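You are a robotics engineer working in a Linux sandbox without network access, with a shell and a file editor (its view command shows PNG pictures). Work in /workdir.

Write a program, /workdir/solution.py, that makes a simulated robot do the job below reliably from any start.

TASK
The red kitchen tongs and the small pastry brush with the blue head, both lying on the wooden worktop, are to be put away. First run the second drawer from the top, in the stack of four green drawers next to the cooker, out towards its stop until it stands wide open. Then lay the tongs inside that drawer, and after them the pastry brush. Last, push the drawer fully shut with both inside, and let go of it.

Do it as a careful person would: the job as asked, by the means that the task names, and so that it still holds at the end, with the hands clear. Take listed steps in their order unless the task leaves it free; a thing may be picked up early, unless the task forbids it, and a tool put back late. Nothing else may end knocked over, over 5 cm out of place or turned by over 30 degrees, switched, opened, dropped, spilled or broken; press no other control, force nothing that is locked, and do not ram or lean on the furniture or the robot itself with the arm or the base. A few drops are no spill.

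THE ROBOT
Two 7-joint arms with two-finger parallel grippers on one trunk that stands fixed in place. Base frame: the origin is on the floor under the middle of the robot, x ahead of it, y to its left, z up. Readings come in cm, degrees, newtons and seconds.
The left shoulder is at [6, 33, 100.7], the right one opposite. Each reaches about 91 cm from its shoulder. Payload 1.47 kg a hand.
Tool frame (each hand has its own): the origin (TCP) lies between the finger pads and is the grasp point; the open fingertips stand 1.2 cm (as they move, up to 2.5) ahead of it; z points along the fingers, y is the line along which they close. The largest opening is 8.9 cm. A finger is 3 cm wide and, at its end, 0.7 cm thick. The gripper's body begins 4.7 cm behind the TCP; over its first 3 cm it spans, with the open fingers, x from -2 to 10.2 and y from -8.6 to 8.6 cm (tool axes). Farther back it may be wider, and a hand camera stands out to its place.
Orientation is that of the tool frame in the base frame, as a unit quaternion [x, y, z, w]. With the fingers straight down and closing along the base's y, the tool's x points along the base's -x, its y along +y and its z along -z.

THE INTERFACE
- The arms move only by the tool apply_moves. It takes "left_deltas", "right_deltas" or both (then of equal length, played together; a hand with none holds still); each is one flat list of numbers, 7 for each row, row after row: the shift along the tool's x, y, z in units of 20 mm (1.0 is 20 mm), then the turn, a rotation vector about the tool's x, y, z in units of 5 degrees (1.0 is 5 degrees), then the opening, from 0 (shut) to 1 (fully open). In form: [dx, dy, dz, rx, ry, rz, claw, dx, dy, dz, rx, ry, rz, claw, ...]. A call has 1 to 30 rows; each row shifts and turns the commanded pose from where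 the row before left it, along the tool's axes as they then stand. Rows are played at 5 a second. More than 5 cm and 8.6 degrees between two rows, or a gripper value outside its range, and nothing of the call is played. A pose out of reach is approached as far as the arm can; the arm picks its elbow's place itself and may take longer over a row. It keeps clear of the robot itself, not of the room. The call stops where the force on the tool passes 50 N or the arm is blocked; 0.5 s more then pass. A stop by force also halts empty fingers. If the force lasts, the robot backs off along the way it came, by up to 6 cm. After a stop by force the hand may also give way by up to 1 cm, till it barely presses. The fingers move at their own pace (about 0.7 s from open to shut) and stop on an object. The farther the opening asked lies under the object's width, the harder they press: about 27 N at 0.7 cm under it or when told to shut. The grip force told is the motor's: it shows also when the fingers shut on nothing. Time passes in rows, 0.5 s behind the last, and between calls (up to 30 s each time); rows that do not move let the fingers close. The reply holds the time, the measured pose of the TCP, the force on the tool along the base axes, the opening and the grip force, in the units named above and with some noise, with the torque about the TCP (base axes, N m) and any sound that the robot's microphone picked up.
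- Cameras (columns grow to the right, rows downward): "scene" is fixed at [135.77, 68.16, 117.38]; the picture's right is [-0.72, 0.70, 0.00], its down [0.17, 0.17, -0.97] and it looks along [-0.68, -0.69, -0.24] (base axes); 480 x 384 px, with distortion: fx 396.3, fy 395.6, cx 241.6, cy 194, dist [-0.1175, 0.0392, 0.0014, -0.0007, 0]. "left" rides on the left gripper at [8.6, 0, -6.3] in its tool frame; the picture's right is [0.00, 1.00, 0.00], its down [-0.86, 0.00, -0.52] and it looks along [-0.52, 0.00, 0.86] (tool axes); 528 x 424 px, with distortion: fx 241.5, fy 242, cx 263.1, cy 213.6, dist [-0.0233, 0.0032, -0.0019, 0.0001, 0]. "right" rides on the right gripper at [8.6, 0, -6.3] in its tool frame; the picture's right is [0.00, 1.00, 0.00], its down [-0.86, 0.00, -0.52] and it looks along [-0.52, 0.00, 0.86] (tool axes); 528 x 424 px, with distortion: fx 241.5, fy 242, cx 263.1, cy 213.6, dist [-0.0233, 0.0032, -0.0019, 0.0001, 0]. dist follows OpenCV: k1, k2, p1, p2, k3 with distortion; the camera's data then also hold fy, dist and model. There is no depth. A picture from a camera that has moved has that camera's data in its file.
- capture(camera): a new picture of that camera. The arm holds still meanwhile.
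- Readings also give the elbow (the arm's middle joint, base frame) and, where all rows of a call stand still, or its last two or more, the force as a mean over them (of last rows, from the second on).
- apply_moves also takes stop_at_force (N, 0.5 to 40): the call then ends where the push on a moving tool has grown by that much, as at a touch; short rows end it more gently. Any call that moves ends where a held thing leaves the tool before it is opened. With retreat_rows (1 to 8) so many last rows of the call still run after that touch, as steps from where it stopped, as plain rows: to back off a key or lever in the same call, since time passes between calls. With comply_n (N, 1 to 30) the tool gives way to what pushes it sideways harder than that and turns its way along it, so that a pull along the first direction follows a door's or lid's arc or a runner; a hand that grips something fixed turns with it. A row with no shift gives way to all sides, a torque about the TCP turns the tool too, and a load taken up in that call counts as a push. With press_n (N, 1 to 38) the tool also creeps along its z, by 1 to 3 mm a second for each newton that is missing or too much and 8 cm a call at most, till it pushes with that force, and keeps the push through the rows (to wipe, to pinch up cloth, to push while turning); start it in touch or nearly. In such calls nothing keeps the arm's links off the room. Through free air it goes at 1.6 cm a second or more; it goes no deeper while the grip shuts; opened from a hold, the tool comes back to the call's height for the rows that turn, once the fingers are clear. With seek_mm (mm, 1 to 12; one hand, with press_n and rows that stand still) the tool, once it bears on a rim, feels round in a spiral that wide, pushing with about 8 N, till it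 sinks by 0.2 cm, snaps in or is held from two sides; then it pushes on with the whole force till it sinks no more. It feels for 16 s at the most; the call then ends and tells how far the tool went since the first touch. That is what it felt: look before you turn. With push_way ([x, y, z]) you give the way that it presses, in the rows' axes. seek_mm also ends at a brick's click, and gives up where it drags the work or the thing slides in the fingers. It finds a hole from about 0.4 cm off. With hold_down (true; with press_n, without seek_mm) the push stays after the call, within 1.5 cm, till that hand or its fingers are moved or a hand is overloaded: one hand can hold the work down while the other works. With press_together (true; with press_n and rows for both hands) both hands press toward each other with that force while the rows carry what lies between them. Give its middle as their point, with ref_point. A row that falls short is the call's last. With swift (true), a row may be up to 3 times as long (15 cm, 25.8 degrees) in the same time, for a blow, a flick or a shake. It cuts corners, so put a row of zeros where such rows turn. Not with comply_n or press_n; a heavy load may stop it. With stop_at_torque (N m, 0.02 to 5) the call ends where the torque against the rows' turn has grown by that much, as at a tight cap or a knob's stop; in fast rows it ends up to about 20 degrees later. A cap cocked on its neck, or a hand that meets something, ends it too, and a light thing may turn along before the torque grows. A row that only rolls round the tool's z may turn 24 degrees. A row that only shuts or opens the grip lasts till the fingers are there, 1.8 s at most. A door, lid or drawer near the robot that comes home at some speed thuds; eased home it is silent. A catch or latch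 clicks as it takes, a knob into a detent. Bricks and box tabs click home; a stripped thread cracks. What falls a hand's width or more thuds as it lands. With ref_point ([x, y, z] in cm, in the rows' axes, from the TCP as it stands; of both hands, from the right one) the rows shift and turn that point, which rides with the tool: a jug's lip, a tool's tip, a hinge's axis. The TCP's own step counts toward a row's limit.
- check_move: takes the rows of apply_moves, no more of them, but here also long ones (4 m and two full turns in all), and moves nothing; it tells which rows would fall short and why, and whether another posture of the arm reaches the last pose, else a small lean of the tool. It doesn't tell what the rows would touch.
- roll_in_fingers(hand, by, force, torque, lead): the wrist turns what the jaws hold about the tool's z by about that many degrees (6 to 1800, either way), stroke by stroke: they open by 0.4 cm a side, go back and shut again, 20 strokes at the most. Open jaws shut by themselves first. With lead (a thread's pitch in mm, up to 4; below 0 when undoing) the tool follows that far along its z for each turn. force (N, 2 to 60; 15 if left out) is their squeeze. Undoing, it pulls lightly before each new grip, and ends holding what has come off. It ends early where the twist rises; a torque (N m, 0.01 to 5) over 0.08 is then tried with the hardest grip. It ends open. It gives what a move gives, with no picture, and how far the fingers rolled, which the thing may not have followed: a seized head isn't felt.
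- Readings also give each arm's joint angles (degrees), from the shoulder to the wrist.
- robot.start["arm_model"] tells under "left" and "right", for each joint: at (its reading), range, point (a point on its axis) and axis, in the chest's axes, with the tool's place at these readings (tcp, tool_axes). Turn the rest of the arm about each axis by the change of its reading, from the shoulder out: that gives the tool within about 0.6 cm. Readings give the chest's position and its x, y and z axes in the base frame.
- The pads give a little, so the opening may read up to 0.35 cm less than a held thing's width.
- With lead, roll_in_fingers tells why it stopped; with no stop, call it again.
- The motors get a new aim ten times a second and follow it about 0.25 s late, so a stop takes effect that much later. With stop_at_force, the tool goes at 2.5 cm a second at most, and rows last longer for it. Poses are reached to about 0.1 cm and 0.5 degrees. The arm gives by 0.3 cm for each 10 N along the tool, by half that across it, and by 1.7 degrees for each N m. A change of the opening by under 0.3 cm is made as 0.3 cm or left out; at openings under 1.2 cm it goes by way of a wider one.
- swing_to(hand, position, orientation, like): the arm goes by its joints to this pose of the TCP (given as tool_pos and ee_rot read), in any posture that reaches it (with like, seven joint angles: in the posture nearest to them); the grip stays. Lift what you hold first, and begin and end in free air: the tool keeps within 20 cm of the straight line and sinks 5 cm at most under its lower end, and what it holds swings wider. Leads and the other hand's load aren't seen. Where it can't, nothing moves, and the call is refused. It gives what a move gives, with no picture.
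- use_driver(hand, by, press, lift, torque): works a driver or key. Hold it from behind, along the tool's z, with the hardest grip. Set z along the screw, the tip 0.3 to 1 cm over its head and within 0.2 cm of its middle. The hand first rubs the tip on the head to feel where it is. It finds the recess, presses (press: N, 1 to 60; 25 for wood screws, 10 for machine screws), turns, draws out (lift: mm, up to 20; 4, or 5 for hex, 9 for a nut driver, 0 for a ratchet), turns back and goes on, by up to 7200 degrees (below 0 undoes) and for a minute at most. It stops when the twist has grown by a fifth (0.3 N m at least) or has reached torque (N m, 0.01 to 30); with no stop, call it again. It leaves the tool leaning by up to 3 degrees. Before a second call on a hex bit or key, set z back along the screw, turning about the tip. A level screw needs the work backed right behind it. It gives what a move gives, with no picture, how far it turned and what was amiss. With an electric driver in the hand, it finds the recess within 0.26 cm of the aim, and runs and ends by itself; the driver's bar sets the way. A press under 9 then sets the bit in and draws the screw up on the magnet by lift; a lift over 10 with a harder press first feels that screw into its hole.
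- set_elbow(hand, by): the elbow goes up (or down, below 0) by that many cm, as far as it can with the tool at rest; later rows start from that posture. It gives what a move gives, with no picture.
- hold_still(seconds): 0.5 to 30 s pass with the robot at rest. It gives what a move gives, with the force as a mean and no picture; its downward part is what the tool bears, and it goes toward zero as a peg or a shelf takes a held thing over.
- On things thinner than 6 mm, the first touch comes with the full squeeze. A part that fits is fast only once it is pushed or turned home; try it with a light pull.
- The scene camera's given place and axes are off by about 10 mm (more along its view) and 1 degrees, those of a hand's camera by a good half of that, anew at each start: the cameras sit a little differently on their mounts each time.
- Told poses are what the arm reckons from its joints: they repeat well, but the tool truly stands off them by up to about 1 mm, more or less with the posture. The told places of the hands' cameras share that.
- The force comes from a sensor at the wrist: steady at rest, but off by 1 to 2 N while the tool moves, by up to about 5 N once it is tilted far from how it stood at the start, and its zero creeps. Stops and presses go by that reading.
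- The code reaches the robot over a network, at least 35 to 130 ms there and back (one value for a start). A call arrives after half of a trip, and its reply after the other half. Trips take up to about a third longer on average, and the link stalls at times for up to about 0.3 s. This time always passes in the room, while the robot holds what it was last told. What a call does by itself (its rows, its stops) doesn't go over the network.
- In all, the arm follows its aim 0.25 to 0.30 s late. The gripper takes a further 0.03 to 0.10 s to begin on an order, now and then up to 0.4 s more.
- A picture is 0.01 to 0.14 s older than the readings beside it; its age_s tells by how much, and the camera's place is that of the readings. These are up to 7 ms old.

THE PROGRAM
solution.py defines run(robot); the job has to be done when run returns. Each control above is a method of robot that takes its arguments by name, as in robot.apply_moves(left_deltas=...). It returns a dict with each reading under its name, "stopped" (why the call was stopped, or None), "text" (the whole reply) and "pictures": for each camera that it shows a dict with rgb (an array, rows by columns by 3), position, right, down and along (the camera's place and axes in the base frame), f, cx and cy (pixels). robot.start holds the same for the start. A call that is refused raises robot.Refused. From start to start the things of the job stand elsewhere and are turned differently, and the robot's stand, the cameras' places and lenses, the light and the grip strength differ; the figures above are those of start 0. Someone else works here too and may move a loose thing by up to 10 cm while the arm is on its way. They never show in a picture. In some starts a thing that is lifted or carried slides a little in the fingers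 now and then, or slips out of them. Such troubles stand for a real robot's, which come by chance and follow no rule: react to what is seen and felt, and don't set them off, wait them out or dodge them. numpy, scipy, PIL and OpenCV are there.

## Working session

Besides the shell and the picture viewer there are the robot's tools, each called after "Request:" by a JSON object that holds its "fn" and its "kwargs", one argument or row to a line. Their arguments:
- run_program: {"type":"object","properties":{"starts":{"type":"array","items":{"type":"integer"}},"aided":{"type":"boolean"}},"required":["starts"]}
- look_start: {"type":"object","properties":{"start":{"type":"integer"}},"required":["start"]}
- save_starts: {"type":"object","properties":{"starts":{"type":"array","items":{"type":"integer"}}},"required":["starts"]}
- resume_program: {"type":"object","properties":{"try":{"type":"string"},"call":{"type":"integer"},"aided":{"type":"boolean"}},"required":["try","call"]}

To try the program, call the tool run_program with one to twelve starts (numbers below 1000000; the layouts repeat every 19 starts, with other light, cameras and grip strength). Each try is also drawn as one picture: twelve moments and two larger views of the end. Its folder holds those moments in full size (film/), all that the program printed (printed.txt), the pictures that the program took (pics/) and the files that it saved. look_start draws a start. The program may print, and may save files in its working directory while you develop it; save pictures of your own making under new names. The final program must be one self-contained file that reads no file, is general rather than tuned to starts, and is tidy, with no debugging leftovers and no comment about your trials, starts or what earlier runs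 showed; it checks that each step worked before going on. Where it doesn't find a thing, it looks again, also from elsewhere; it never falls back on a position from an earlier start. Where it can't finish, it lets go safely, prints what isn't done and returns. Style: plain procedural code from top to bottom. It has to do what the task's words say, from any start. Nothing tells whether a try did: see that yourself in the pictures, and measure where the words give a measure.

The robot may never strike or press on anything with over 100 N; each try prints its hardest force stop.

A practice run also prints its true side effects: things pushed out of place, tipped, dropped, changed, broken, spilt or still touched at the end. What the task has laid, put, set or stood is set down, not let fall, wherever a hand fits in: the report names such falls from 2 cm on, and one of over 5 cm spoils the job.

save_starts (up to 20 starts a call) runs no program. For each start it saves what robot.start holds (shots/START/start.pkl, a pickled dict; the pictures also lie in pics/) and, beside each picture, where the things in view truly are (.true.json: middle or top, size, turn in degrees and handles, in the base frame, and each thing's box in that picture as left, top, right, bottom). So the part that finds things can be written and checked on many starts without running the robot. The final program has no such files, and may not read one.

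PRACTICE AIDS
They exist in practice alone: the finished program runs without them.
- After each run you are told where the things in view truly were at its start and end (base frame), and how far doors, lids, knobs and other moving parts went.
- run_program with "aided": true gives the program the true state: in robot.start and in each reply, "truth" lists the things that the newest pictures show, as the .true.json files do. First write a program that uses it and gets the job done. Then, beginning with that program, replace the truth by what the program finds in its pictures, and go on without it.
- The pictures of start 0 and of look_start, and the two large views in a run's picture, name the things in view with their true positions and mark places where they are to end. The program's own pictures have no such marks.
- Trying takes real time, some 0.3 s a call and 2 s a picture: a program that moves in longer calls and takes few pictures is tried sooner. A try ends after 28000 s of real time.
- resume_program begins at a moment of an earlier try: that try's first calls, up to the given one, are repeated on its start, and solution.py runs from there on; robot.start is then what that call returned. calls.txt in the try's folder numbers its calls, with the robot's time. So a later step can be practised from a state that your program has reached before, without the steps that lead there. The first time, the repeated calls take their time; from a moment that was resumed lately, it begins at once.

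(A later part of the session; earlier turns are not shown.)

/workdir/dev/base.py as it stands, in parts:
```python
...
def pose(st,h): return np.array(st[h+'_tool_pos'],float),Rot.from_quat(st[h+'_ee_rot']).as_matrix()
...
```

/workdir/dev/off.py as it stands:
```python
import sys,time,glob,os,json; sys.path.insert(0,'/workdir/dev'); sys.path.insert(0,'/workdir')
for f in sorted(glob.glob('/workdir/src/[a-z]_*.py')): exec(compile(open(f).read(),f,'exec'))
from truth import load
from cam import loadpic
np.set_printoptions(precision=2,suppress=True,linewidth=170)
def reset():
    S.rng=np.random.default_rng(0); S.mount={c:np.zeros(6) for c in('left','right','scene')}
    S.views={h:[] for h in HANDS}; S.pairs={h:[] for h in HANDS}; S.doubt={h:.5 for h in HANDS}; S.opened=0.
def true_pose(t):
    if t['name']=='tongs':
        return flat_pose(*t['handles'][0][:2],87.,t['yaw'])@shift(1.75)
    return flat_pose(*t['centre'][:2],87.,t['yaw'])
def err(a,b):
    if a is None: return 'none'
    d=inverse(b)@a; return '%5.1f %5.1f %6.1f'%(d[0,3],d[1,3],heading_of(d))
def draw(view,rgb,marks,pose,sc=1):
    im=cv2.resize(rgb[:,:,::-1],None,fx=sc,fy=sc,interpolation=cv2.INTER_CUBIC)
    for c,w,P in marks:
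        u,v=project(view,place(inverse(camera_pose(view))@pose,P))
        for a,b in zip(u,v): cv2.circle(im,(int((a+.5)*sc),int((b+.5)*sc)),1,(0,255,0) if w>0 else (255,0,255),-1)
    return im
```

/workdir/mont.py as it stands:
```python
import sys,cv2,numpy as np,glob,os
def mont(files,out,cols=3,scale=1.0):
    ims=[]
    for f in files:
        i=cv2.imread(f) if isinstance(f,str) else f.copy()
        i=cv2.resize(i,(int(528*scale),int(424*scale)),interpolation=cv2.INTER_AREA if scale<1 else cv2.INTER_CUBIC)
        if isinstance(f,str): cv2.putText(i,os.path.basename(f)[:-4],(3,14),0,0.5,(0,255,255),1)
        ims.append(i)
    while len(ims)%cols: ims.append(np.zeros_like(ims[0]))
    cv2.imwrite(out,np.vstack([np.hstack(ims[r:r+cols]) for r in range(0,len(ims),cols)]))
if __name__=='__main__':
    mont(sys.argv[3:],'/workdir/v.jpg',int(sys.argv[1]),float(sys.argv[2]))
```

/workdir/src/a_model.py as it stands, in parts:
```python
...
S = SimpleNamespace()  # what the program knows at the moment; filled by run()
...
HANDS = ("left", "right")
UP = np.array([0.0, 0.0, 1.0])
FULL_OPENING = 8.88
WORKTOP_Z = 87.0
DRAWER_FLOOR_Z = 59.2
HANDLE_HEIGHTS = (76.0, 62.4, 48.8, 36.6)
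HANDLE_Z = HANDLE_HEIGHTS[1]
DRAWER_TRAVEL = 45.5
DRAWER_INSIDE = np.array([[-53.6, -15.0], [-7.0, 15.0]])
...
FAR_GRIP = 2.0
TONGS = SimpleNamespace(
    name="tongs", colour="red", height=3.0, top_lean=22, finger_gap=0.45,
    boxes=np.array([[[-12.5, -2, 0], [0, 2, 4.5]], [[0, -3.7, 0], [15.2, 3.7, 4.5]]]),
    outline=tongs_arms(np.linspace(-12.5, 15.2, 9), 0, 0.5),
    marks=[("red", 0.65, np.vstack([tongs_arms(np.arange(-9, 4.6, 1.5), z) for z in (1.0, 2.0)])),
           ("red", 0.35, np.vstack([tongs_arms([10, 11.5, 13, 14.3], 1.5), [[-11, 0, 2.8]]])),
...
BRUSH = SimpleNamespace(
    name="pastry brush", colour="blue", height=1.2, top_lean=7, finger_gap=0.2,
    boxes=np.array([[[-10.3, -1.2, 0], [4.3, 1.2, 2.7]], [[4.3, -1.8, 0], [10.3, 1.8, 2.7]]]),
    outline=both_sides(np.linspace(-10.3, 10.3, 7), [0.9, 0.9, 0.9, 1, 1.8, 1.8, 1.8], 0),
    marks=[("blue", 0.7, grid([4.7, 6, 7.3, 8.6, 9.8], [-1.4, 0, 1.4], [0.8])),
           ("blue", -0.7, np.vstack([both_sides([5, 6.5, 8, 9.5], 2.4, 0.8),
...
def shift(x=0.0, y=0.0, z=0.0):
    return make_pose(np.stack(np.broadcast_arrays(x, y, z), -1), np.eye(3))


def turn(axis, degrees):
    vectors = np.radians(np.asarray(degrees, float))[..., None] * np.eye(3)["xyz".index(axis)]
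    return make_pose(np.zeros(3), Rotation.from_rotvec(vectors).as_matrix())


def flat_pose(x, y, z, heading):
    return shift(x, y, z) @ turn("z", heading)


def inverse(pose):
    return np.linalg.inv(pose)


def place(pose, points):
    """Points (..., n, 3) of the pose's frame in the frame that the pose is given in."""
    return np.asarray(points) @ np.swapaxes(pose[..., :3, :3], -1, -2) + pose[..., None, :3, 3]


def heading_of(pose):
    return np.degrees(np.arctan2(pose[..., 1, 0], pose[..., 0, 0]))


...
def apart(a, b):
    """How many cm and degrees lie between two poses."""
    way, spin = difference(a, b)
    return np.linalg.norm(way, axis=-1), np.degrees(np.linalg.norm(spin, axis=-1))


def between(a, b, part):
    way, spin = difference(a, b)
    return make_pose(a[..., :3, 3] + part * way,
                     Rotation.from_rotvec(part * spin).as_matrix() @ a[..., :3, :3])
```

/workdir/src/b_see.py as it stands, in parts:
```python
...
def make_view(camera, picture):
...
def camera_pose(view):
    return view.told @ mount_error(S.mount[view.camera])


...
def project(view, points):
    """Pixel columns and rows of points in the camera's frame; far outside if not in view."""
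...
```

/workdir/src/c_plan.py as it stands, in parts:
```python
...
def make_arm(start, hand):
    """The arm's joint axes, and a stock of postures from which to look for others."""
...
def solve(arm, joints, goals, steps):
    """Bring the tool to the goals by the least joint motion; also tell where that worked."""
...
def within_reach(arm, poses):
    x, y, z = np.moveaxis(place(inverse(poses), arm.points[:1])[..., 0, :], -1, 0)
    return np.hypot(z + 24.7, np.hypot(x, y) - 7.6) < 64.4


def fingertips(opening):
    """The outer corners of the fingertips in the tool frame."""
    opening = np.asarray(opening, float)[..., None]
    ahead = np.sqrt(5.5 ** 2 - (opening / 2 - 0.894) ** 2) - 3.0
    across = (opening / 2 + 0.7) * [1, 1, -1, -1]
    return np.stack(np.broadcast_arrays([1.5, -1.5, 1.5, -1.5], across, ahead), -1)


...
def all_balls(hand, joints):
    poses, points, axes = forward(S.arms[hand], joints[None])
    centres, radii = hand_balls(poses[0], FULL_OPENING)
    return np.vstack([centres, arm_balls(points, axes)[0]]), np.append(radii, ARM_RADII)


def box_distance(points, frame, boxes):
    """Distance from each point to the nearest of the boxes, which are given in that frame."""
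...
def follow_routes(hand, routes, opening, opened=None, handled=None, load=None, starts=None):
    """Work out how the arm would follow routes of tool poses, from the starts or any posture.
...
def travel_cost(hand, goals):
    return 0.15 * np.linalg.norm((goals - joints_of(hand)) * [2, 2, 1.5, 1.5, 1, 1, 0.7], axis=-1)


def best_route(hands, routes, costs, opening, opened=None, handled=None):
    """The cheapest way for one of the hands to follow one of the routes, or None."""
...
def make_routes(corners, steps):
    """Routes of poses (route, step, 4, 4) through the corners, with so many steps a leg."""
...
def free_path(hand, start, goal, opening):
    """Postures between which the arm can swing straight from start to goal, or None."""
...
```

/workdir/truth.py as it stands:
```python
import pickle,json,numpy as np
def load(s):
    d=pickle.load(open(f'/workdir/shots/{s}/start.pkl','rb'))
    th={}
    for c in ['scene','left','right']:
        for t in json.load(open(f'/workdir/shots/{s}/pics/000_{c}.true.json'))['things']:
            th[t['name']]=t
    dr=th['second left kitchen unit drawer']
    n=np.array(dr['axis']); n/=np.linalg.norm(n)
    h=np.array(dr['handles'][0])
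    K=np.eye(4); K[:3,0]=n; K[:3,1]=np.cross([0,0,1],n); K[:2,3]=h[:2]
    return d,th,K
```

```bash
cd /workdir && cat > src/d_choose.py <<'E'


def spread_round(limit, count):
    """Random values within the limit either way, many of them small."""
    return S.rng.uniform(-limit, limit, count) * S.rng.choice([0.2, 0.6, 1, 1], count)


def plan_rest(hand):
    """A posture with the hand high up at its own side."""
    count = 300
    x, y, z = S.rng.uniform([22, 38, 104], [36, 52, 114], (count, 3)).T
    side = 1 if hand == "left" else -1
    poses = flat_pose(x, side * y, z, S.rng.uniform(-180, 180, count)) @ DOWN
    return best_route([hand], poses[:, None], {hand: np.hypot(x - 30, y - 46) / 15}, FULL_OPENING)


def plan_look(hands, point, side, nearest):
    """A way to see the point from about that side (kitchen axes), unlike earlier looks."""
    count = 3000
    heading, spin = S.rng.uniform(-180, 180, (2, count))
    lean, distance = S.rng.uniform([0, nearest], [60, nearest + 30], (count, 2)).T
    ray = np.array([-0.63, 0, 0.777])  # passes well clear of the fingers
    poses = (shift(*point) @ turn("z", heading) @ turn("y", lean) @ turn("z", spin) @ DOWN
             @ shift(*(-np.array([8.6, 0, -6.3]) - distance[:, None] * ray).T))
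    facing = -(poses[:, :3, :3] @ ray) @ (S.kitchen[:3, :3] @ side) / np.linalg.norm(side)
    cost = (np.degrees(np.arccos(np.clip(facing, -1, 1))) / 25) ** 2 + (distance - nearest) / 10
    costs = {}
    for hand in hands:
        alike = [np.clip(1 - apart(poses, earlier)[1] / 55, 0, 1) for earlier in S.looks[hand][-4:]]
        costs[hand] = cost + 3 * np.max(alike, 0, initial=0) + 1.0 * (hand != S.busy)
    return best_route(hands, poses[:, None], costs, FULL_OPENING)


def plan_slide(start, end):
    """A way to take the handle, move it from one opening to another, and leave it."""
    count = 900
    tilt, yaw, along = S.rng.uniform([35, -42, -2.5], [58, 42, 2.5], (count, 3)).T
    rolling = S.rng.uniform(0, 22, count) * (S.rng.random(count) < 0.3)
    facing = turn("y", -90) @ turn("z", 90) @ turn("y", yaw) @ turn("z", S.rng.choice([0, 180], count))
    first, last = (S.kitchen @ shift(out + 0.2, along, HANDLE_Z)
                   @ turn("y", -tilt - rolling * out / DRAWER_TRAVEL) @ facing @ shift(z=-0.8)
                   for out in (start, end))
    routes = make_routes([first @ shift(z=-5), first, last, last @ shift(z=-5)], [1, 10, 1])
    opened = np.concatenate([[start], np.linspace(start, end, 11), [end]])
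    cost = ((tilt - 46) / 12) ** 2 + (yaw / 32) ** 2 + abs(along) / 4 + rolling / 6
    return best_route(HANDS, routes, dict.fromkeys(HANDS, cost), HANDLE_OPENING, opened, HANDLE)


def random_grips(thing, count, far):
    """Grips on the thing: tool poses in its frame before and after the fingers line it up."""
    choices = thing.grips[far | (thing.grips[:, 5] < FAR_GRIP)]
    x, y, heading, opening, shut, cost = S.rng.choice(choices, count).T
    pitch, roll = spread_round(52, count), spread_round(thing.top_lean, count)
    skew = spread_round(25 if far else 10, count)
    opening = np.minimum(FULL_OPENING, opening + 0.05 * abs(skew) + 0.01 * abs(pitch))
    lean = turn("x", roll) @ turn("y", pitch) @ DOWN @ turn("z", S.rng.choice([0, 180], count))
    lean = shift(*(-2 * lean[:, :3, 2] * [1, 1, 0]).T) @ lean
    depths = -place(lean, fingertips(np.linspace(opening, shut, 5)))[..., 2].min(-1)
    height = depths.max(0) + thing.finger_gap
    return SimpleNamespace(
        before=flat_pose(x, y, height, heading + skew) @ lean,
        after=flat_pose(x, y, height, heading) @ lean,
        opening=opening, shut=shut, spare=height - depths[0],
        cost=cost + (pitch / 32) ** 2 + 2.5 * (roll / thing.top_lean) ** 2 + 0.3 * (skew / 8) ** 2)


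def hover_over(grasp):
    return shift(z=4) @ grasp @ shift(z=-7)


def gap_to_other(thing, places):
    rival = BRUSH if thing is TONGS else TONGS
    if rival.pose is None:
        return np.full(len(places), np.inf)
    return box_distance(place(places, thing.outline), rival.pose, rival.boxes).min(1)


def drawer_places(thing):
    """Places on the drawer's floor, and costs that favour room round them and beside them."""
    out, along, heading = S.rng.uniform([3, -12, -180], [37, 12, 180], (8000, 3)).T
    local = flat_pose(out, along, DRAWER_FLOOR_Z, heading)
    x, y, _ = np.moveaxis(place(local, thing.outline), -1, 0)
    front, side = DRAWER_INSIDE[1]
    gap = np.min([x - 0.7, S.opened + front - x, side - abs(y)], 0).min(1)
    gap = np.minimum(gap, gap_to_other(thing, S.kitchen @ local))
    beside = side + np.maximum(y.min(1), -y.max(1))
    cost = 0.25 * np.clip(4.5 - gap, 0, 3) ** 2 + 0.2 * np.clip(16 - beside, 0, 16) * (thing is TONGS)
    return (S.kitchen @ local)[gap > 1.7], cost[gap > 1.7]


def awkwardness(poses):
    """How hard it is to grip a thing at these poses from straight above."""
    ways = [poses[..., :2, 3] - S.arms[hand].points[0, :2] for hand in HANDS]
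    beyond = np.min([abs(np.linalg.norm(way, axis=-1) - 55) for way in ways], 0) - 8
    return np.maximum(beyond, 0) / 2


def worktop_places(thing):
    """Handier places on the worktop, and their costs."""
    out, along, heading = S.rng.uniform([-35, -15, -180], [-5, 52, 180], (6000, 3)).T
    local = flat_pose(out, along, WORKTOP_Z, heading)
    x, y, _ = np.moveaxis(place(local, thing.outline), -1, 0)
    places = S.kitchen @ local
    cm, degrees = apart(thing.pose, places)
    good = (x.max(1) < 1) & (y.min(1) > -20) & (gap_to_other(thing, places) > 5)
    good &= awkwardness(places) < awkwardness(thing.pose) - 1.5
    return places[good], (awkwardness(places) + cm / 25 + degrees / 90)[good]


def carry_routes(source, targets, grips):
    """Routes from the lifted thing to its targets, low over the worktop and then the drawer."""
    lifted = shift(z=lift_of(source)) @ source
    over = targets.copy()
    over[:, 2, 3] = lifted[2, 3]
    gate = between(lifted, over, 0.6)
    if source[2, 3] > targets[0, 2, 3] + 10:
        along = np.clip((inverse(S.kitchen) @ source)[1, 3], -8, 8)
        gate[:, :3, 3] = place(S.kitchen, [[-5, along, lifted[2, 3]]])
    corners = [pose @ grips for pose in (lifted, gate, over, shift(z=3) @ targets, targets)]
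    return make_routes(corners + [hover_over(corners[-1])], [9, 6, 6, 1, 2])


def lift_of(pose):
    return 3.5 if pose[2, 3] > WORKTOP_Z - 1 else 12.0


def plan_carry(thing, targets, target_costs, far):
    """The cheapest way to pick the thing up and lay it at one of the targets, or None."""
    if not len(targets):
        return None
    grips = random_grips(thing, 8000, far)
    grasps = thing.pose @ grips.before
    lifted = shift(z=lift_of(thing.pose)) @ thing.pose @ grips.after
    picks = make_routes([hover_over(grasps), shift(z=4) @ grasps, grasps, lifted], [2, 1, 1])
    jobs = []
    for hand in HANDS:
        order = np.argsort(grips.cost)
        order = order[within_reach(S.arms[hand], picks[order]).all(1)]
        tries = 0
        for first in range(0, min(len(order), 1200), 120):
            batch = order[first:first + 120]
            which, track, extra = follow_routes(hand, picks[batch], grips.opening[batch], handled=thing)
            if not len(which):
                continue
            costs = grips.cost[batch[which]] + extra + travel_cost(hand, track[:, 0])
            way, target = S.rng.integers([len(which), len(targets)], size=(4000, 2)).T
            turning = apart(thing.pose, targets[target])[1]
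            costs = costs[way] + target_costs[target] + turning / 150
            chosen = np.argsort(costs)[np.r_[:150, 150:3150:20]]
            way, target, costs = way[chosen], target[chosen], costs[chosen]
            grip = batch[which[way]]
            routes = carry_routes(thing.pose, targets[target], grips.after[grip])
            load = place(inverse(grips.after[grip]), thing.outline)
            done, onward, extra = follow_routes(hand, routes[:, :-2], grips.opening[grip],
                                                handled=thing, load=load, starts=track[way, -1])
            if len(done):
                best = done[(costs[done] + extra).argmin()]
                jobs.append(SimpleNamespace(
                    hand=hand, cost=(costs[done] + extra).min(), posture=track[way[best], 0],
                    source=thing.pose, target=targets[target[best]], route=routes[best],
                    **{key: values[grip[best]] for key, values in vars(grips).items() if key != "cost"}))
            tries += 1
            if len(done) or tries == 3:
                break
    return min(jobs, key=lambda job: job.cost, default=None)


def plan_job(thing):
    """Carry the thing into the drawer if that goes well, else first to a handier place."""
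    direct = plan_carry(thing, *drawer_places(thing), far=False)
    if (direct and direct.cost < 7) or thing.pose[2, 3] < WORKTOP_Z - 1:
        return direct
    return plan_carry(thing, *worktop_places(thing), far=True) or direct
E
python - <<'E'
s=open('/workdir/src/a_model.py').read()
s=s.replace("FULL_OPENING = 8.88\n","FULL_OPENING = 8.88\nHANDLE_OPENING = 3.1\n")
open('/workdir/src/a_model.py','w').write(s)
E
cat > dev/t8.py <<'E'
exec(open('/workdir/dev/off.py').read())
def joints_of(h): return S.q[h]
def deg(q): return np.degrees(q).round().astype(int)
def goto(h,q,w=FULL_OPENING):
    out=''
    if S.busy and S.busy!=h: out+=goto(S.busy,S.rest[S.busy])
    t0=time.time(); p=free_path(h,S.q[h],q,w); S.q[h]=q; S.busy=h
    return out+(' [%s %s %.1fs]'%(h[0],'NOPATH' if p is None else len(p),time.time()-t0))
def desc(j,T):
    if j is None: return 'NONE'
    g=j.after; k=inverse(S.kitchen)@j.target
    tilt=np.degrees(np.arccos(-g[2,2])); roll=np.degrees(np.arcsin(g[2,1]))
    return f'{j.hand} cost {j.cost:.1f} gx {g[0,3]+2*g[0,2]:.0f},{g[1,3]+2*g[1,2]:.0f} tilt {tilt:.0f} roll {roll:.0f} skew {apart(j.before,j.after)[1]:.0f} -> {k[:3,3].round()} {heading_of(k):.0f} q {deg(j.posture)}'
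def setup(s):
    reset(); d,th,K=load(s); S.kitchen=K; S.vague=8; S.busy=None; S.looks={h:[] for h in HANDS}
    S.arms={h:make_arm(d,h) for h in HANDS}; S.q={h:np.radians(d[h+'_joint angles']) for h in HANDS}
    S.parked={h:all_balls(h,S.q[h]) for h in HANDS}; S.rest={}
    for T in (TONGS,BRUSH): T.pose=true_pose(th[T.name])
    for h in HANDS:
        w=plan_rest(h); S.rest[h]=w.track[0]; o=goto(h,S.rest[h]); S.busy=None; S.parked[h]=all_balls(h,S.rest[h])
        if V: print('  rest',h,w.route[0][:3,3].round(),deg(w.track[0]),o)
V=1
if __name__=='__main__':
  for s in map(int,sys.argv[1:]):
    t00=time.time(); print('start',s); setup(s)
    for i in range(3):
        t0=time.time(); w=plan_look(HANDS if i==0 else [S.busy],place(S.kitchen,[[0,0,60]])[0],np.array([.7,0,.7]),45 if i==0 else 32)
        S.looks[w.hand].append(w.route[0]); print('  look',w.hand,'%.1f'%w.cost,place(inverse(S.kitchen)@w.route[0],[[8.6,0,-6.3]])[0].round(),deg(w.track[0]),'%.1fs'%(time.time()-t0),goto(w.hand,w.track[0])); S.vague=2
    S.vague=0
    for L in (46,44,42,40):
        t0=time.time(); w=plan_slide(0,L)
        if w: break
    def hd(p):
        k=inverse(S.kitchen)@p; return 'th %.0f ph %.0f'%(np.degrees(np.arctan2(-k[2,2],-k[0,2])),np.degrees(np.arcsin(k[1,2])))
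    print('  pull',L,w.hand,'%.1f'%w.cost,hd(w.route[1]),hd(w.route[-2]),deg(w.track[0]),deg(w.track[-1]),'%.1fs'%(time.time()-t0),goto(w.hand,w.track[0],3.1)); S.q[w.hand]=w.track[-1]; S.opened=min(L,45.5)
    for T in (TONGS,BRUSH):
        for k in range(3):
            w=plan_look(HANDS,T.pose[:3,3],UP,28); S.looks[w.hand].append(w.route[0]); o=goto(w.hand,w.track[0])
            t0=time.time(); j=plan_job(T); print('  ',T.name,'look %.1f'%w.cost,o,desc(j,T),'%.1fs'%(time.time()-t0),end='')
            if j is None: print(); break
            print(goto(j.hand,j.posture))
            g=j.source@j.before
            r=np.concatenate([[hover_over(g),g],j.route]); q=j.posture[None]
            for p in r: q,ok=solve(S.arms[j.hand],q,p[None],6)
            S.q[j.hand]=q[0]; T.pose=j.target
            if T.pose[2,3]<70: break
    t0=time.time(); w=plan_slide(S.opened,-0.3)
    print('  push',w and (w.hand,'%.1f'%w.cost,hd(w.route[1]),hd(w.route[-2]),goto(w.hand,w.track[0],3.1)),'total %.0fs'%(time.time()-t00))
E
python dev/t8.py 0 12 15
```

```text
start 0
  rest left [ 29.  46. 113.] [  28  -50  -29  123  -23  103 -131]  [l 2 0.0s]
  rest right [ 31. -45. 104.] [ 20 -50 -31 138 -23  88 -21]  [r 2 0.0s]
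  look right 1.7 [29.  5. 95.] [  30   28    5   93   -4   60 -110] 0.1s  [r 2 0.0s]
  look right 0.6 [19. -7. 85.] [ 22  42   7  95 -24  25 -42] 0.0s  [r 2 0.0s]
  look right 0.8 [24. -2. 86.] [  40   36    2  113 -112   43   96] 0.0s  [r 2 0.0s]
  pull 46 right 1.5 th 48 ph -8 th 48 ph -8 [ 28  60   0  84 -74  39  42] [ 67  74  15  57 -57  77  53] 0.3s  [r 2 0.0s]
   tongs look 1.4  [r 4 0.1s] right cost 7.6 gx 12,3 tilt 29 roll -5 skew 3 -> [-24.  32.  87.] 23 q [ 21  45   7  55 -27  60  61] 0.7s [r 2 0.0s]
   tongs look 0.8  [r 2 0.0s] right cost 0.6 gx 0,0 tilt 0 roll 0 skew 1 -> [18. -3. 59.] -9 q [-13  33  -6  64   3  83   2] 0.5s [r 2 0.0s]
   pastry brush look 1.0  [r 4 0.1s] right cost 1.4 gx 0,0 tilt 7 roll 1 skew 2 -> [17.  7. 59.] -1 q [  10   40  -14   55    3   82 -116] 0.5s [r 2 0.0s]
  push ('right', '1.6', 'th 45 ph -7', 'th 45 ph -7', ' [r 4 0.1s]') total 3s
start 12
  rest left [ 29.  46. 113.] [  28  -50  -29  123  -23  103 -131]  [l 2 0.0s]
  rest right [ 31. -45. 104.] [ 20 -50 -31 138 -23  88 -21]  [r 2 0.0s]
  look right 1.7 [29.  5. 95.] [  33   26    7   95   -4   59 -104] 0.1s  [r 2 0.0s]
  look right 0.6 [20.  4. 86.] [ 32  30  -7 130 -27 -18 -44] 0.0s  [r 4 0.1s]
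  look right 1.0 [ 21. -10.  82.] [ 46  53   4  87 -83  58  75] 0.0s  [r 2 0.0s]
  pull 46 left 2.6 th 40 ph 11 th 40 ph 11 [ 36  63  -9  83 118  30 -35] [ 14  37 -29 158 112  70 -86] 0.3s  [r 4 0.1s] [l 4 0.1s]
   tongs look 0.7  [l 4 0.1s] right cost 1.2 gx 0,0 tilt 4 roll -1 skew 1 -> [21.  3. 59.] 169 q [12 42  8 51 -9 87 98] 0.9s [l 2 0.0s] [r 2 0.0s]
   pastry brush look 0.7  [r 4 0.1s] right cost 1.6 gx 0,0 tilt 12 roll -1 skew 1 -> [23. -7. 59.] 179 q [-20  43  15  52 -18  77  47] 0.4s [r 2 0.0s]
  push ('left', '2.3', 'th 43 ph 15', 'th 43 ph 15', ' [r 2 0.0s] [l 4 0.1s]') total 3s
start 15
  rest left [ 29.  46. 113.] [  28  -50  -29  123  -23  103 -131]  [l 2 0.0s]
  rest right [ 30. -47. 110.] [-58 -41  17 127  11  92 133]  [r 2 0.0s]
  look right 1.9 [25.  1. 98.] [  -3   -8   24  135    7   58 -125] 0.1s  [r 4 0.1s]
  look right 0.7 [23.  2. 85.] [   8   40   37  110  -51   90 -134] 0.0s  [r 2 0.0s]
  look right 1.0 [ 23. -10.  81.] [ 16  15   7 140 -58  18 -18] 0.0s  [r 2 0.0s]
  pull 44 right 4.1 th 49 ph 42 th 49 ph 42 [ 36  67 -10  76 -32  78  18] [ 67  77   7  53 -15 105  46] 0.2s  [r 4 0.1s]
   tongs look 0.8  [r 4 0.1s] right cost 1.7 gx 0,0 tilt 22 roll 3 skew 0 -> [20.  3. 59.] 174 q [  1  43 -17  57   6  60   8] 0.5s [r 2 0.0s]
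   pastry brush look 1.3  [r 4 0.1s] NONE 0.2s
  push ('right', '6.6', 'th 68 ph 34', 'th 48 ph 34', ' [r 4 0.1s]') total 3s
```

```bash
cd /workdir && python dev/t8.py $(seq 0 18) 2>&1 | grep -v "^  look\|rest" | cut -c1-200
```

```text
start 0
  pull 46 right 1.5 th 48 ph -8 th 48 ph -8 [ 28  60   0  84 -74  39  42] [ 67  74  15  57 -57  77  53] 0.3s  [r 2 0.0s]
   tongs look 1.4  [r 4 0.1s] right cost 7.6 gx 12,3 tilt 29 roll -5 skew 3 -> [-24.  32.  87.] 23 q [ 21  45   7  55 -27  60  61] 0.7s [r 2 0.0s]
   tongs look 0.8  [r 2 0.0s] right cost 0.6 gx 0,0 tilt 0 roll 0 skew 1 -> [18. -3. 59.] -9 q [-13  33  -6  64   3  83   2] 0.5s [r 2 0.0s]
   pastry brush look 1.0  [r 4 0.1s] right cost 1.4 gx 0,0 tilt 7 roll 1 skew 2 -> [17.  7. 59.] -1 q [  10   40  -14   55    3   82 -116] 0.5s [r 2 0.0s]
  push ('right', '1.6', 'th 45 ph -7', 'th 45 ph -7', ' [r 4 0.1s]') total 4s
start 1
  pull 46 left 2.6 th 44 ph 13 th 44 ph 13 [ 37  63 -10  81 108  30 -23] [ 14  34 -28 157 109  64 -80] 0.2s  [r 4 0.1s] [l 4 0.1s]
   tongs look 1.2  [l 4 0.1s] right cost 3.0 gx 0,0 tilt 19 roll -19 skew 1 -> [21. -6. 59.] -178 q [10 45 12 50 -5 66 93] 0.7s [l 2 0.0s] [r 2 0.0s]
   pastry brush look 0.4  [r 4 0.1s] right cost 1.2 gx 0,0 tilt 3 roll 1 skew 0 -> [23.  6. 59.] -173 q [-16  22  22  83 -10  79 -29] 0.5s [r 2 0.0s]
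  push ('left', '2.3', 'th 40 ph 15', 'th 40 ph 15', ' [r 4 0.1s] [l 4 0.1s]') total 3s
start 2
  pull 46 right 2.7 th 44 ph -20 th 44 ph -20 [ 29  63   1  82  99  31 -23] [  1  33 -13 157 102  58 -81] 0.2s  [l 2 0.0s] [r 4 0.1s]
   tongs look 2.1  [r 4 0.1s] [l 2 0.0s] left cost 2.7 gx 0,0 tilt 21 roll -13 skew 0 -> [22.  5. 59.] -179 q [-11  46   5  49   8  67 -73] 0.6s [l 2 0.0s]
   pastry brush look 1.9  [l 4 0.1s] right cost 5.4 gx 2,0 tilt 40 roll 1 skew 1 -> [15. -6. 59.] -7 q [ 34  45 -12  66  -1  31  12] 0.6s [l 2 0.0s] [r 2 0.0s]
  push ('right', '3.0', 'th 44 ph -17', 'th 44 ph -17', ' [r 4 0.1s]') total 3s
start 3
  pull 46 left 2.4 th 42 ph 18 th 42 ph 18 [ 32  65 -10  80 105  38 -24] [  8  38 -26 151  99  67 -78] 0.2s  [r 2 0.0s] [l 4 0.1s]
   tongs look 2.1  [l 4 0.1s] [r 2 0.0s] right cost 1.1 gx 0,0 tilt 20 roll -2 skew 1 -> [18. -3. 59.] -5 q [  7  43 -16  56   0  65  39] 0.6s [r 2 0.0s]
   pastry brush look 0.4  [r 4 0.1s] right cost 1.3 gx 0,0 tilt 0 roll -0 skew 1 -> [18.  7. 59.] 3 q [-10  10  -4  98   1  72  27] 0.5s [r 2 0.0s]
  push ('left', '2.4', 'th 45 ph 17', 'th 45 ph 17', ' [r 4 0.1s] [l 4 0.1s]') total 3s
start 4
  pull 46 right 1.2 th 40 ph 7 th 40 ph 7 [ 33  48 -35 131 -50  30  57] [ 54  66  -6  73 -19  86  62] 0.3s  [r 2 0.0s]
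   tongs look 0.8  [r 4 0.1s] right cost 1.7 gx 0,0 tilt 17 roll -2 skew 5 -> [22. -6. 59.] -176 q [-37  45 -22  53  11  68  21] 0.5s [r 2 0.0s]
   pastry brush look 0.7  [r 4 0.1s] right cost 2.0 gx 0,0 tilt 7 roll 0 skew 0 -> [15.  5. 59.] 157 q [-41  15 -42  97   5  67  46] 0.5s [r 2 0.0s]
  push ('right', '1.5', 'th 40 ph -9', 'th 40 ph -9', ' [r 4 0.1s]') total 3s
start 5
  pull 46 left 2.4 th 42 ph 18 th 42 ph 18 [ 32  65 -10  80 105  38 -24] [  8  38 -26 151  99  67 -78] 0.2s  [r 2 0.0s] [l 4 0.1s]
   tongs look 1.0  [l 4 0.1s] right cost 1.7 gx 0,0 tilt 24 roll -2 skew 1 -> [21. -5. 59.] -172 q [14 40  8 62 -6 54  7] 0.7s [l 2 0.0s] [r 2 0.0s]
   pastry brush look 0.7  [r 4 0.1s] right cost 1.4 gx 0,0 tilt 2 roll -1 skew 1 -> [23.  6. 59.] 16 q [-18 -21  -9 131  -2  68 -19] 0.5s [r 2 0.0s]
  push ('left', '2.2', 'th 41 ph 20', 'th 41 ph 20', ' [r 4 0.1s] [l 4 0.1s]') total 3s
start 6
  pull 46 left 3.2 th 44 ph 21 th 44 ph 21 [ 55  70 -36  84 120  53 -14] [ 48  53 -50 158 113  92 -71] 0.2s  [r 4 0.1s] [l 4 0.1s]
   tongs look 2.1  [l 4 0.2s] [r 2 0.0s] right cost 3.2 gx 2,0 tilt 39 roll -1 skew 0 -> [18.  3. 59.] 5 q [ 10  42   0  68 -21  34  34] 0.5s [r 2 0.0s]
   pastry brush look 0.5  [r 2 0.0s] right cost 1.7 gx 0,0 tilt 3 roll 1 skew 1 -> [15. -7. 59.] 177 q [ 21 -13 -23 123  -6  66 -15] 0.5s [r 2 0.0s]
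  push ('left', '2.8', 'th 45 ph 22', 'th 45 ph 22', ' [r 4 0.1s] [l 4 0.1s]') total 3s
start 7
  pull 46 right 1.9 th 40 ph -14 th 40 ph -14 [ 24  66  -2  77 102  32 -29] [ -7  36 -17 147  96  62 -80] 0.3s  [l 2 0.0s] [r 4 0.2s]
   tongs look 1.1  [r 4 0.1s] left cost 0.9 gx 0,0 tilt 2 roll 2 skew 2 -> [18. -3. 59.] -5 q [  -9   29   20   71  -11   82 -126] 1.0s [r 2 0.0s] [l 2 0.0s]
   pastry brush look 0.5  [l 4 0.1s] right cost 5.3 gx -5,0 tilt 40 roll -0 skew 0 -> [17.  7. 59.] 177 q [ 23  43  16  67   9  34 -31] 0.8s [l 2 0.0s] [r 2 0.0s]
  push ('right', '1.6', 'th 41 ph -13', 'th 41 ph -13', ' [r 4 0.3s]') total 4s
start 8
  pull 46 left 2.6 th 44 ph 13 th 44 ph 13 [ 37  63 -10  81 108  30 -23] [ 14  34 -28 157 109  64 -80] 0.2s  [r 4 0.1s] [l 4 0.1s]
   tongs look 0.7  [l 4 0.2s] right cost 1.0 gx 0,0 tilt 7 roll -0 skew 1 -> [22.  4. 59.] 170 q [-1 34 18 64 -3 82 98] 0.9s [l 2 0.0s] [r 2 0.0s]
   pastry brush look 0.6  [r 4 0.1s] right cost 1.5 gx 0,0 tilt 3 roll -0 skew 1 -> [22. -7. 59.] 167 q [ -2   2   1 108  -1  67  34] 0.8s [r 2 0.0s]
  push ('left', '2.3', 'th 41 ph 14', 'th 41 ph 14', ' [r 4 0.1s] [l 4 0.1s]') total 4s
start 9
  pull 46 left 2.4 th 42 ph 18 th 42 ph 18 [ 32  65 -10  80 105  38 -24] [  8  38 -26 151  99  67 -78] 0.2s  [r 2 0.0s] [l 4 0.2s]
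   tongs look 1.1  [l 4 0.1s] right cost 1.6 gx 0,0 tilt 21 roll -2 skew 2 -> [21. -5. 59.] -172 q [ 15  43   6  55 -13  64  32] 0.8s [l 2 0.0s] [r 2 0.0s]
   pastry brush look 0.4  [r 4 0.1s] right cost 1.2 gx 0,0 tilt 5 roll -0 skew 1 -> [18.  7. 59.] -165 q [ -5   8  -1 100  -1  77 -22] 0.6s [r 2 0.0s]
  push ('left', '2.2', 'th 41 ph 20', 'th 41 ph 20', ' [r 4 0.2s] [l 4 0.1s]') total 3s
start 10
  pull 46 right 1.5 th 48 ph -8 th 48 ph -8 [ 28  60   0  84 -74  39  42] [ 67  74  15  57 -57  77  53] 0.3s  [r 2 0.0s]
   tongs look 0.6  [r 4 0.1s] right cost 1.8 gx 0,0 tilt 17 roll -11 skew 2 -> [22.  2. 59.] 174 q [ 10  47   5  46 -13  73  73] 0.5s [r 2 0.0s]
   pastry brush look 1.1  [r 4 0.1s] right cost 1.7 gx 0,0 tilt 5 roll -1 skew 2 -> [23. -6. 59.] -6 q [  1  32 -21  69  10  75  22] 0.4s [r 2 0.0s]
  push ('right', '1.4', 'th 45 ph -11', 'th 45 ph -11', ' [r 4 0.1s]') total 3s
start 11
  pull 46 right 2.9 th 47 ph -17 th 47 ph -17 [ 32  62   0  82  97  26 -18] [  5  29 -13 159 108  54 -80] 0.2s  [l 4 0.1s] [r 4 0.1s]
   tongs look 1.8  [r 4 0.2s] [l 4 0.1s] left cost 1.5 gx 0,0 tilt 22 roll -4 skew 1 -> [22.  4. 59.] 170 q [ -2  43 -14  54  31  78 -84] 0.6s [l 4 0.1s]
   pastry brush look 2.2  [l 4 0.1s] left cost 7.5 gx 6,0 tilt 46 roll -0 skew 7 -> [-10.  -5.  87.] -98 q [-18  46  33  71  16  36 -58] 0.6s [l 2 0.0s]
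   pastry brush look 0.8  [l 2 0.0s] left cost 1.3 gx 0,0 tilt 1 roll 0 skew 3 -> [16. -6. 59.] -165 q [ 19  33 -15  67   9  81 135] 0.5s [l 2 0.0s]
  push ('right', '2.8', 'th 46 ph -18', 'th 45 ph -18', ' [l 4 0.2s] [r 4 0.1s]') total 4s
start 12
  pull 46 left 2.6 th 40 ph 11 th 40 ph 11 [ 36  63  -9  83 118  30 -35] [ 14  37 -29 158 112  70 -86] 0.3s  [r 4 0.1s] [l 4 0.1s]
   tongs look 0.7  [l 4 0.1s] right cost 1.2 gx 0,0 tilt 4 roll -1 skew 1 -> [21.  3. 59.] 169 q [12 42  8 51 -9 87 98] 1.1s [l 2 0.0s] [r 2 0.0s]
   pastry brush look 0.7  [r 4 0.2s] right cost 1.6 gx 0,0 tilt 12 roll -1 skew 1 -> [23. -7. 59.] 179 q [-20  43  15  52 -18  77  47] 0.5s [r 2 0.0s]
  push ('left', '2.3', 'th 43 ph 15', 'th 43 ph 15', ' [r 2 0.0s] [l 4 0.1s]') total 4s
start 13
  pull 46 right 2.7 th 44 ph -20 th 44 ph -20 [ 29  63   1  82  99  31 -23] [  1  33 -14 157 102  58 -81] 0.3s  [l 2 0.0s] [r 4 0.1s]
   tongs look 2.1  [r 4 0.2s] [l 2 0.0s] left cost 2.0 gx 0,0 tilt 17 roll -10 skew 1 -> [18.  4. 59.] 1 q [  2  42 -20  57  21  67 -63] 0.7s [l 2 0.0s]
   pastry brush look 0.6  [l 4 0.1s] left cost 1.3 gx 0,0 tilt 7 roll -1 skew 1 -> [15. -6. 59.] -3 q [ 18  11  -8  99   6  65 -39] 0.7s [l 2 0.0s]
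  push ('right', '2.6', 'th 42 ph -17', 'th 42 ph -17', ' [l 4 0.2s] [r 4 0.1s]') total 4s
start 14
  pull 46 left 3.6 th 47 ph 29 th 47 ph 29 [12 68 28 81 63 21 -7] [-61  47  43 157  81  18 -73] 0.2s  [r 4 0.1s] [l 4 0.1s]
   tongs look 2.2  [l 4 0.1s] [r 2 0.0s] right cost 4.7 gx 2,0 tilt 42 roll -7 skew 0 -> [19. -3. 59.] -3 q [ 25  45 -17  64 -17  38  56] 0.5s [r 2 0.0s]
   pastry brush look 1.0  [r 4 0.2s] right cost 1.5 gx 0,0 tilt 12 roll 1 skew 1 -> [22.  7. 59.] -176 q [ 10  38 -15  60   5  71  18] 0.5s [r 2 0.0s]
  push ('left', '3.2', 'th 46 ph 27', 'th 46 ph 27', ' [r 2 0.0s] [l 4 0.1s]') total 3s
start 15
  pull 44 right 4.1 th 49 ph 42 th 49 ph 42 [ 36  67 -10  76 -32  78  18] [ 67  77   7  53 -15 105  46] 0.3s  [r 4 0.2s]
   tongs look 0.8  [r 4 0.1s] right cost 1.7 gx 0,0 tilt 22 roll 3 skew 0 -> [20.  3. 59.] 174 q [  1  43 -17  57   6  60   8] 0.6s [r 2 0.0s]
   pastry brush look 1.3  [r 4 0.1s] NONE 0.2s
  push ('right', '6.6', 'th 68 ph 34', 'th 48 ph 34', ' [r 4 0.1s]') total 3s
start 16
  pull 46 left 2.4 th 42 ph 18 th 42 ph 18 [ 32  65 -10  80 105  38 -24] [  8  38 -26 151  99  67 -78] 0.2s  [r 2 0.0s] [l 4 0.2s]
   tongs look 1.1  [l 4 0.1s] right cost 1.4 gx 0,0 tilt 20 roll 2 skew 2 -> [20.  4. 59.] 176 q [ 21  37 -10  64  -6  63  31] 0.8s [l 2 0.0s] [r 2 0.0s]
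   pastry brush look 0.5  [r 4 0.1s] right cost 1.7 gx 0,0 tilt 6 roll -0 skew 0 -> [23. -6. 59.] -1 q [-23  10   1  97   2  79  11] 0.5s [r 2 0.0s]
  push ('left', '2.2', 'th 41 ph 20', 'th 41 ph 20', ' [r 2 0.0s] [l 4 0.2s]') total 3s
start 17
  pull 46 right 1.5 th 48 ph -8 th 48 ph -8 [ 28  60   0  84 -74  39  42] [ 67  74  15  57 -57  77  53] 0.3s  [r 2 0.0s]
   tongs look 0.6  [r 4 0.1s] right cost 2.8 gx 0,0 tilt 29 roll -17 skew 1 -> [19. -5. 59.] -1 q [ 28  45 -27  59  13  51  50] 0.5s [r 2 0.0s]
   pastry brush look 0.7  [r 4 0.1s] right cost 1.2 gx 0,0 tilt 3 roll 0 skew 1 -> [17.  6. 59.] -2 q [ 22  19 -28  88   9  79  -8] 0.5s [r 2 0.0s]
  push ('right', '1.5', 'th 45 ph -11', 'th 45 ph -11', ' [r 4 0.1s]') total 3s
start 18
  pull 46 right 1.5 th 48 ph -8 th 48 ph -8 [ 28  60   0  84 -74  39  42] [ 67  74  15  57 -57  77  53] 0.3s  [r 2 0.0s]
   tongs look 0.7  [r 4 0.1s] right cost 1.3 gx 0,0 tilt 19 roll -2 skew 2 -> [22.  2. 59.] 174 q [ 18  44 -25  56  16  65   9] 0.5s [r 2 0.0s]
   pastry brush look 0.9  [r 4 0.1s] right cost 1.8 gx 0,0 tilt 3 roll -1 skew 2 -> [23. -7. 59.] 175 q [ 16  30 -36  76  17  77  26] 0.4s [r 2 0.0s]
  push ('right', '1.5', 'th 45 ph -11', 'th 45 ph -11', ' [r 4 0.1s]') total 3s
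```

```bash
cd /workdir && cat > dev/t9.py <<'E'
exec(open('/workdir/dev/t8.py').read().replace("if __name__=='__main__':","if 0:"))
V=0
for s in (15,34,11,30,2,21,7,26,0,19):
    setup(s); S.vague=0; S.opened=45.5
    for T in (TONGS,BRUSH):
        k=inverse(S.kitchen)@T.pose
        print(s,T.name,'K',k[:2,3].round(),heading_of(k).round(),'base',T.pose[:2,3].round(),heading_of(T.pose).round(),[ (np.linalg.norm(T.pose[:2,3]-S.arms[h].points[0,:2]).round(1), (heading_of(T.pose)-np.degrees(np.arctan2(*(T.pose[:2,3]-S.arms[h].points[0,:2])[::-1]))).round()) for h in HANDS])
setup(15); S.vague=0; S.opened=44
T=BRUSH
g=random_grips(T,20000,True); gr=T.pose@g.before
for h in HANDS:
    ok=within_reach(S.arms[h],gr); print(h,ok.sum(),within_reach(S.arms[h],shift(z=4)@gr).sum())
E
python dev/t9.py | sed 's/np.float64//g'
```

```text
15 tongs K [-33.  -7.] -155.0 base [ 82. -48.] -20.0 [((111.4), (27.0)), ((77.7), (-9.0))]
15 pastry brush K [-47.  15.] 130.0 base [ 76. -73.] -95.0 [((127.4), (-38.0)), ((80.9), (-65.0))]
34 tongs K [-33.  -7.] -155.0 base [ 82. -48.] -20.0 [((111.4), (27.0)), ((77.7), (-9.0))]
34 pastry brush K [-47.  15.] 130.0 base [ 76. -73.] -95.0 [((127.4), (-38.0)), ((80.9), (-65.0))]
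11 tongs K [-25.  -7.] -110.0 base [78. 34.] 115.0 [((71.9), (114.0)), ((98.4), (72.0))]
11 pastry brush K [-19.  18.] -98.0 base [91. 12.] 127.0 [((87.6), (141.0)), ((96.4), (99.0))]
30 tongs K [-25.  -7.] -110.0 base [78. 34.] 115.0 [((71.9), (114.0)), ((98.4), (72.0))]
30 pastry brush K [-19.  18.] -98.0 base [91. 12.] 127.0 [((87.6), (141.0)), ((96.4), (99.0))]
2 tongs K [-32.  -6.] -106.0 base [83. 39.] 119.0 [((77.2), (115.0)), ((105.4), (76.0))]
2 pastry brush K [-9. 21.] -30.0 base [86.  3.] -165.0 [((85.8), (-145.0)), ((88.1), (-189.0))]
21 tongs K [-32.  -6.] -106.0 base [83. 39.] 119.0 [((77.2), (115.0)), ((105.4), (76.0))]
21 pastry brush K [-9. 21.] -30.0 base [86.  3.] -165.0 [((85.8), (-145.0)), ((88.1), (-189.0))]
7 tongs K [-13. -21.] 0.0 base [66. 28.] -135.0 [((60.3), (-131.0)), ((86.0), (-181.0))]
7 pastry brush K [-15.  -9.] -169.0 base [76. 22.] 56.0 [((71.3), (65.0)), ((89.3), (18.0))]
26 tongs K [-13. -21.] 0.0 base [66. 28.] -135.0 [((60.3), (-131.0)), ((86.0), (-181.0))]
26 pastry brush K [-15.  -9.] -169.0 base [76. 22.] 56.0 [((71.3), (65.0)), ((89.3), (18.0))]
0 tongs K [-15. -16.] 16.0 base [ 93. -11.] 151.0 [((97.9), (178.0)), ((90.1), (137.0))]
0 pastry brush K [-16.  14.] -21.0 base [ 73. -33.] 114.0 [((94.2), (159.0)), ((67.1), (114.0))]
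19 tongs K [-15. -16.] 16.0 base [ 93. -11.] 151.0 [((97.9), (178.0)), ((90.1), (137.0))]
19 pastry brush K [-16.  14.] -21.0 base [ 73. -33.] 114.0 [((94.2), (159.0)), ((67.1), (114.0))]
left 0 0
right 344 272
```

Request:
{"fn": "look_start", "kwargs": {
  "start": 15
}}

```text
time_s: 0.0
left_tool_pos: [31.63, -5.2, 117.06]
left_ee_rot: [0.0, 1.0, 0.0, 0.0]
left_contact_force: [0.0, 0.0, 0.0]
left_moment: [0.0, 0.0, 0.0]
left_grip_width: 8.89
left_grasp_force: 0.0
left_joint angles: [54.0, 0.1, 2.1, 83.1, 0.0, 96.8, -123.8]
left_elbow: [8.99, 28.59, 130.0]
right_tool_pos: [41.8, -44.06, 113.06]
right_ee_rot: [0.0, 1.0, 0.0, 0.0]
right_contact_force: [0.0, 0.0, 0.0]
right_moment: [0.0, 0.0, 0.0]
right_grip_width: 8.89
right_grasp_force: 0.0
right_joint angles: [-55.5, -22.3, 29.4, 108.6, 10.7, 91.0, 152.2]
right_elbow: [4.2, -25.9, 129.49]
chest position: [0.01, -0.02, 100.71]
chest axes: [[1.0, 0.0, 0.0], [0.0, 1.0, 0.0], [0.0, 0.0, 1.0]]
pictures: runs/007_start15/pics/000_scene.png, runs/007_start15/pics/000_right.png, runs/007_start15/pics/000_left.png
```

```bash
cd /workdir && python mont.py 3 1.2 runs/007_start15/pics/000_scene.png runs/007_start15/pics/000_right.png runs/007_start15/pics/000_left.png
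```

```text
(no output)
```

View /workdir/v.jpg

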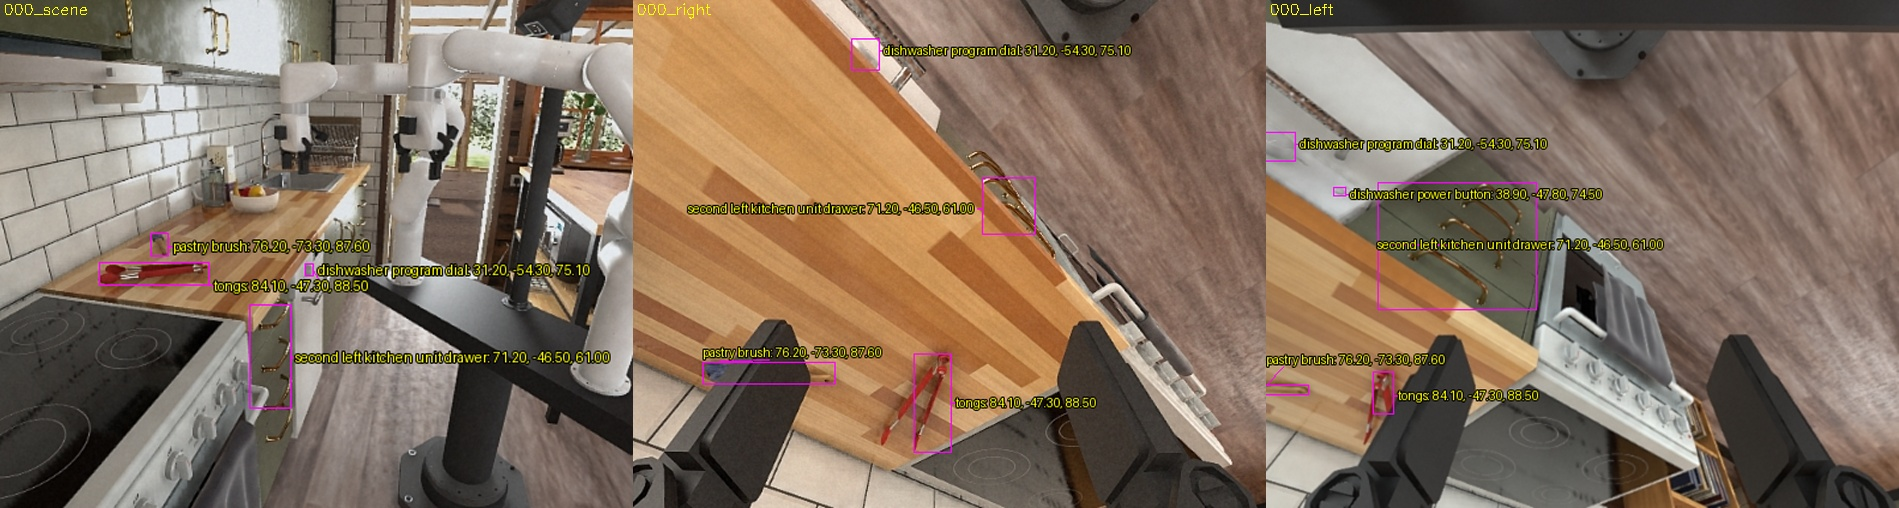

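```bash
cd /workdir && cat > dev/t10.py <<'E'
exec(open('/workdir/dev/off.py').read())
ims=[]
for s,c in ((15,'right'),(34,'right'),(15,'scene'),(4,'right')):
    reset(); d,th,K=load(s); p=d['pictures'][c]; v=make_view(c,p)
    sc=4; us=np.arange(-80,10,1/sc); vs=np.arange(-40,70,1/sc)
    P=np.stack(np.broadcast_arrays(us[:,None],vs[None,:],87.),-1)
    u,w=project(v,place(inverse(camera_pose(v))@K,P))
    im=cv2.remap(p['rgb'][:,:,::-1].copy(),u,w,cv2.INTER_CUBIC)
    for x in range(-80,10,10): cv2.putText(im,str(x),(0,int((x+80)*sc)),0,.4,(0,255,255),1); cv2.line(im,(0,int((x+80)*sc)),(440,int((x+80)*sc)),(0,255,255))
    ims.append(im)
cv2.imwrite('/workdir/v.jpg',np.hstack(ims))
E
python dev/t10.py
```

```text
(no output)
```

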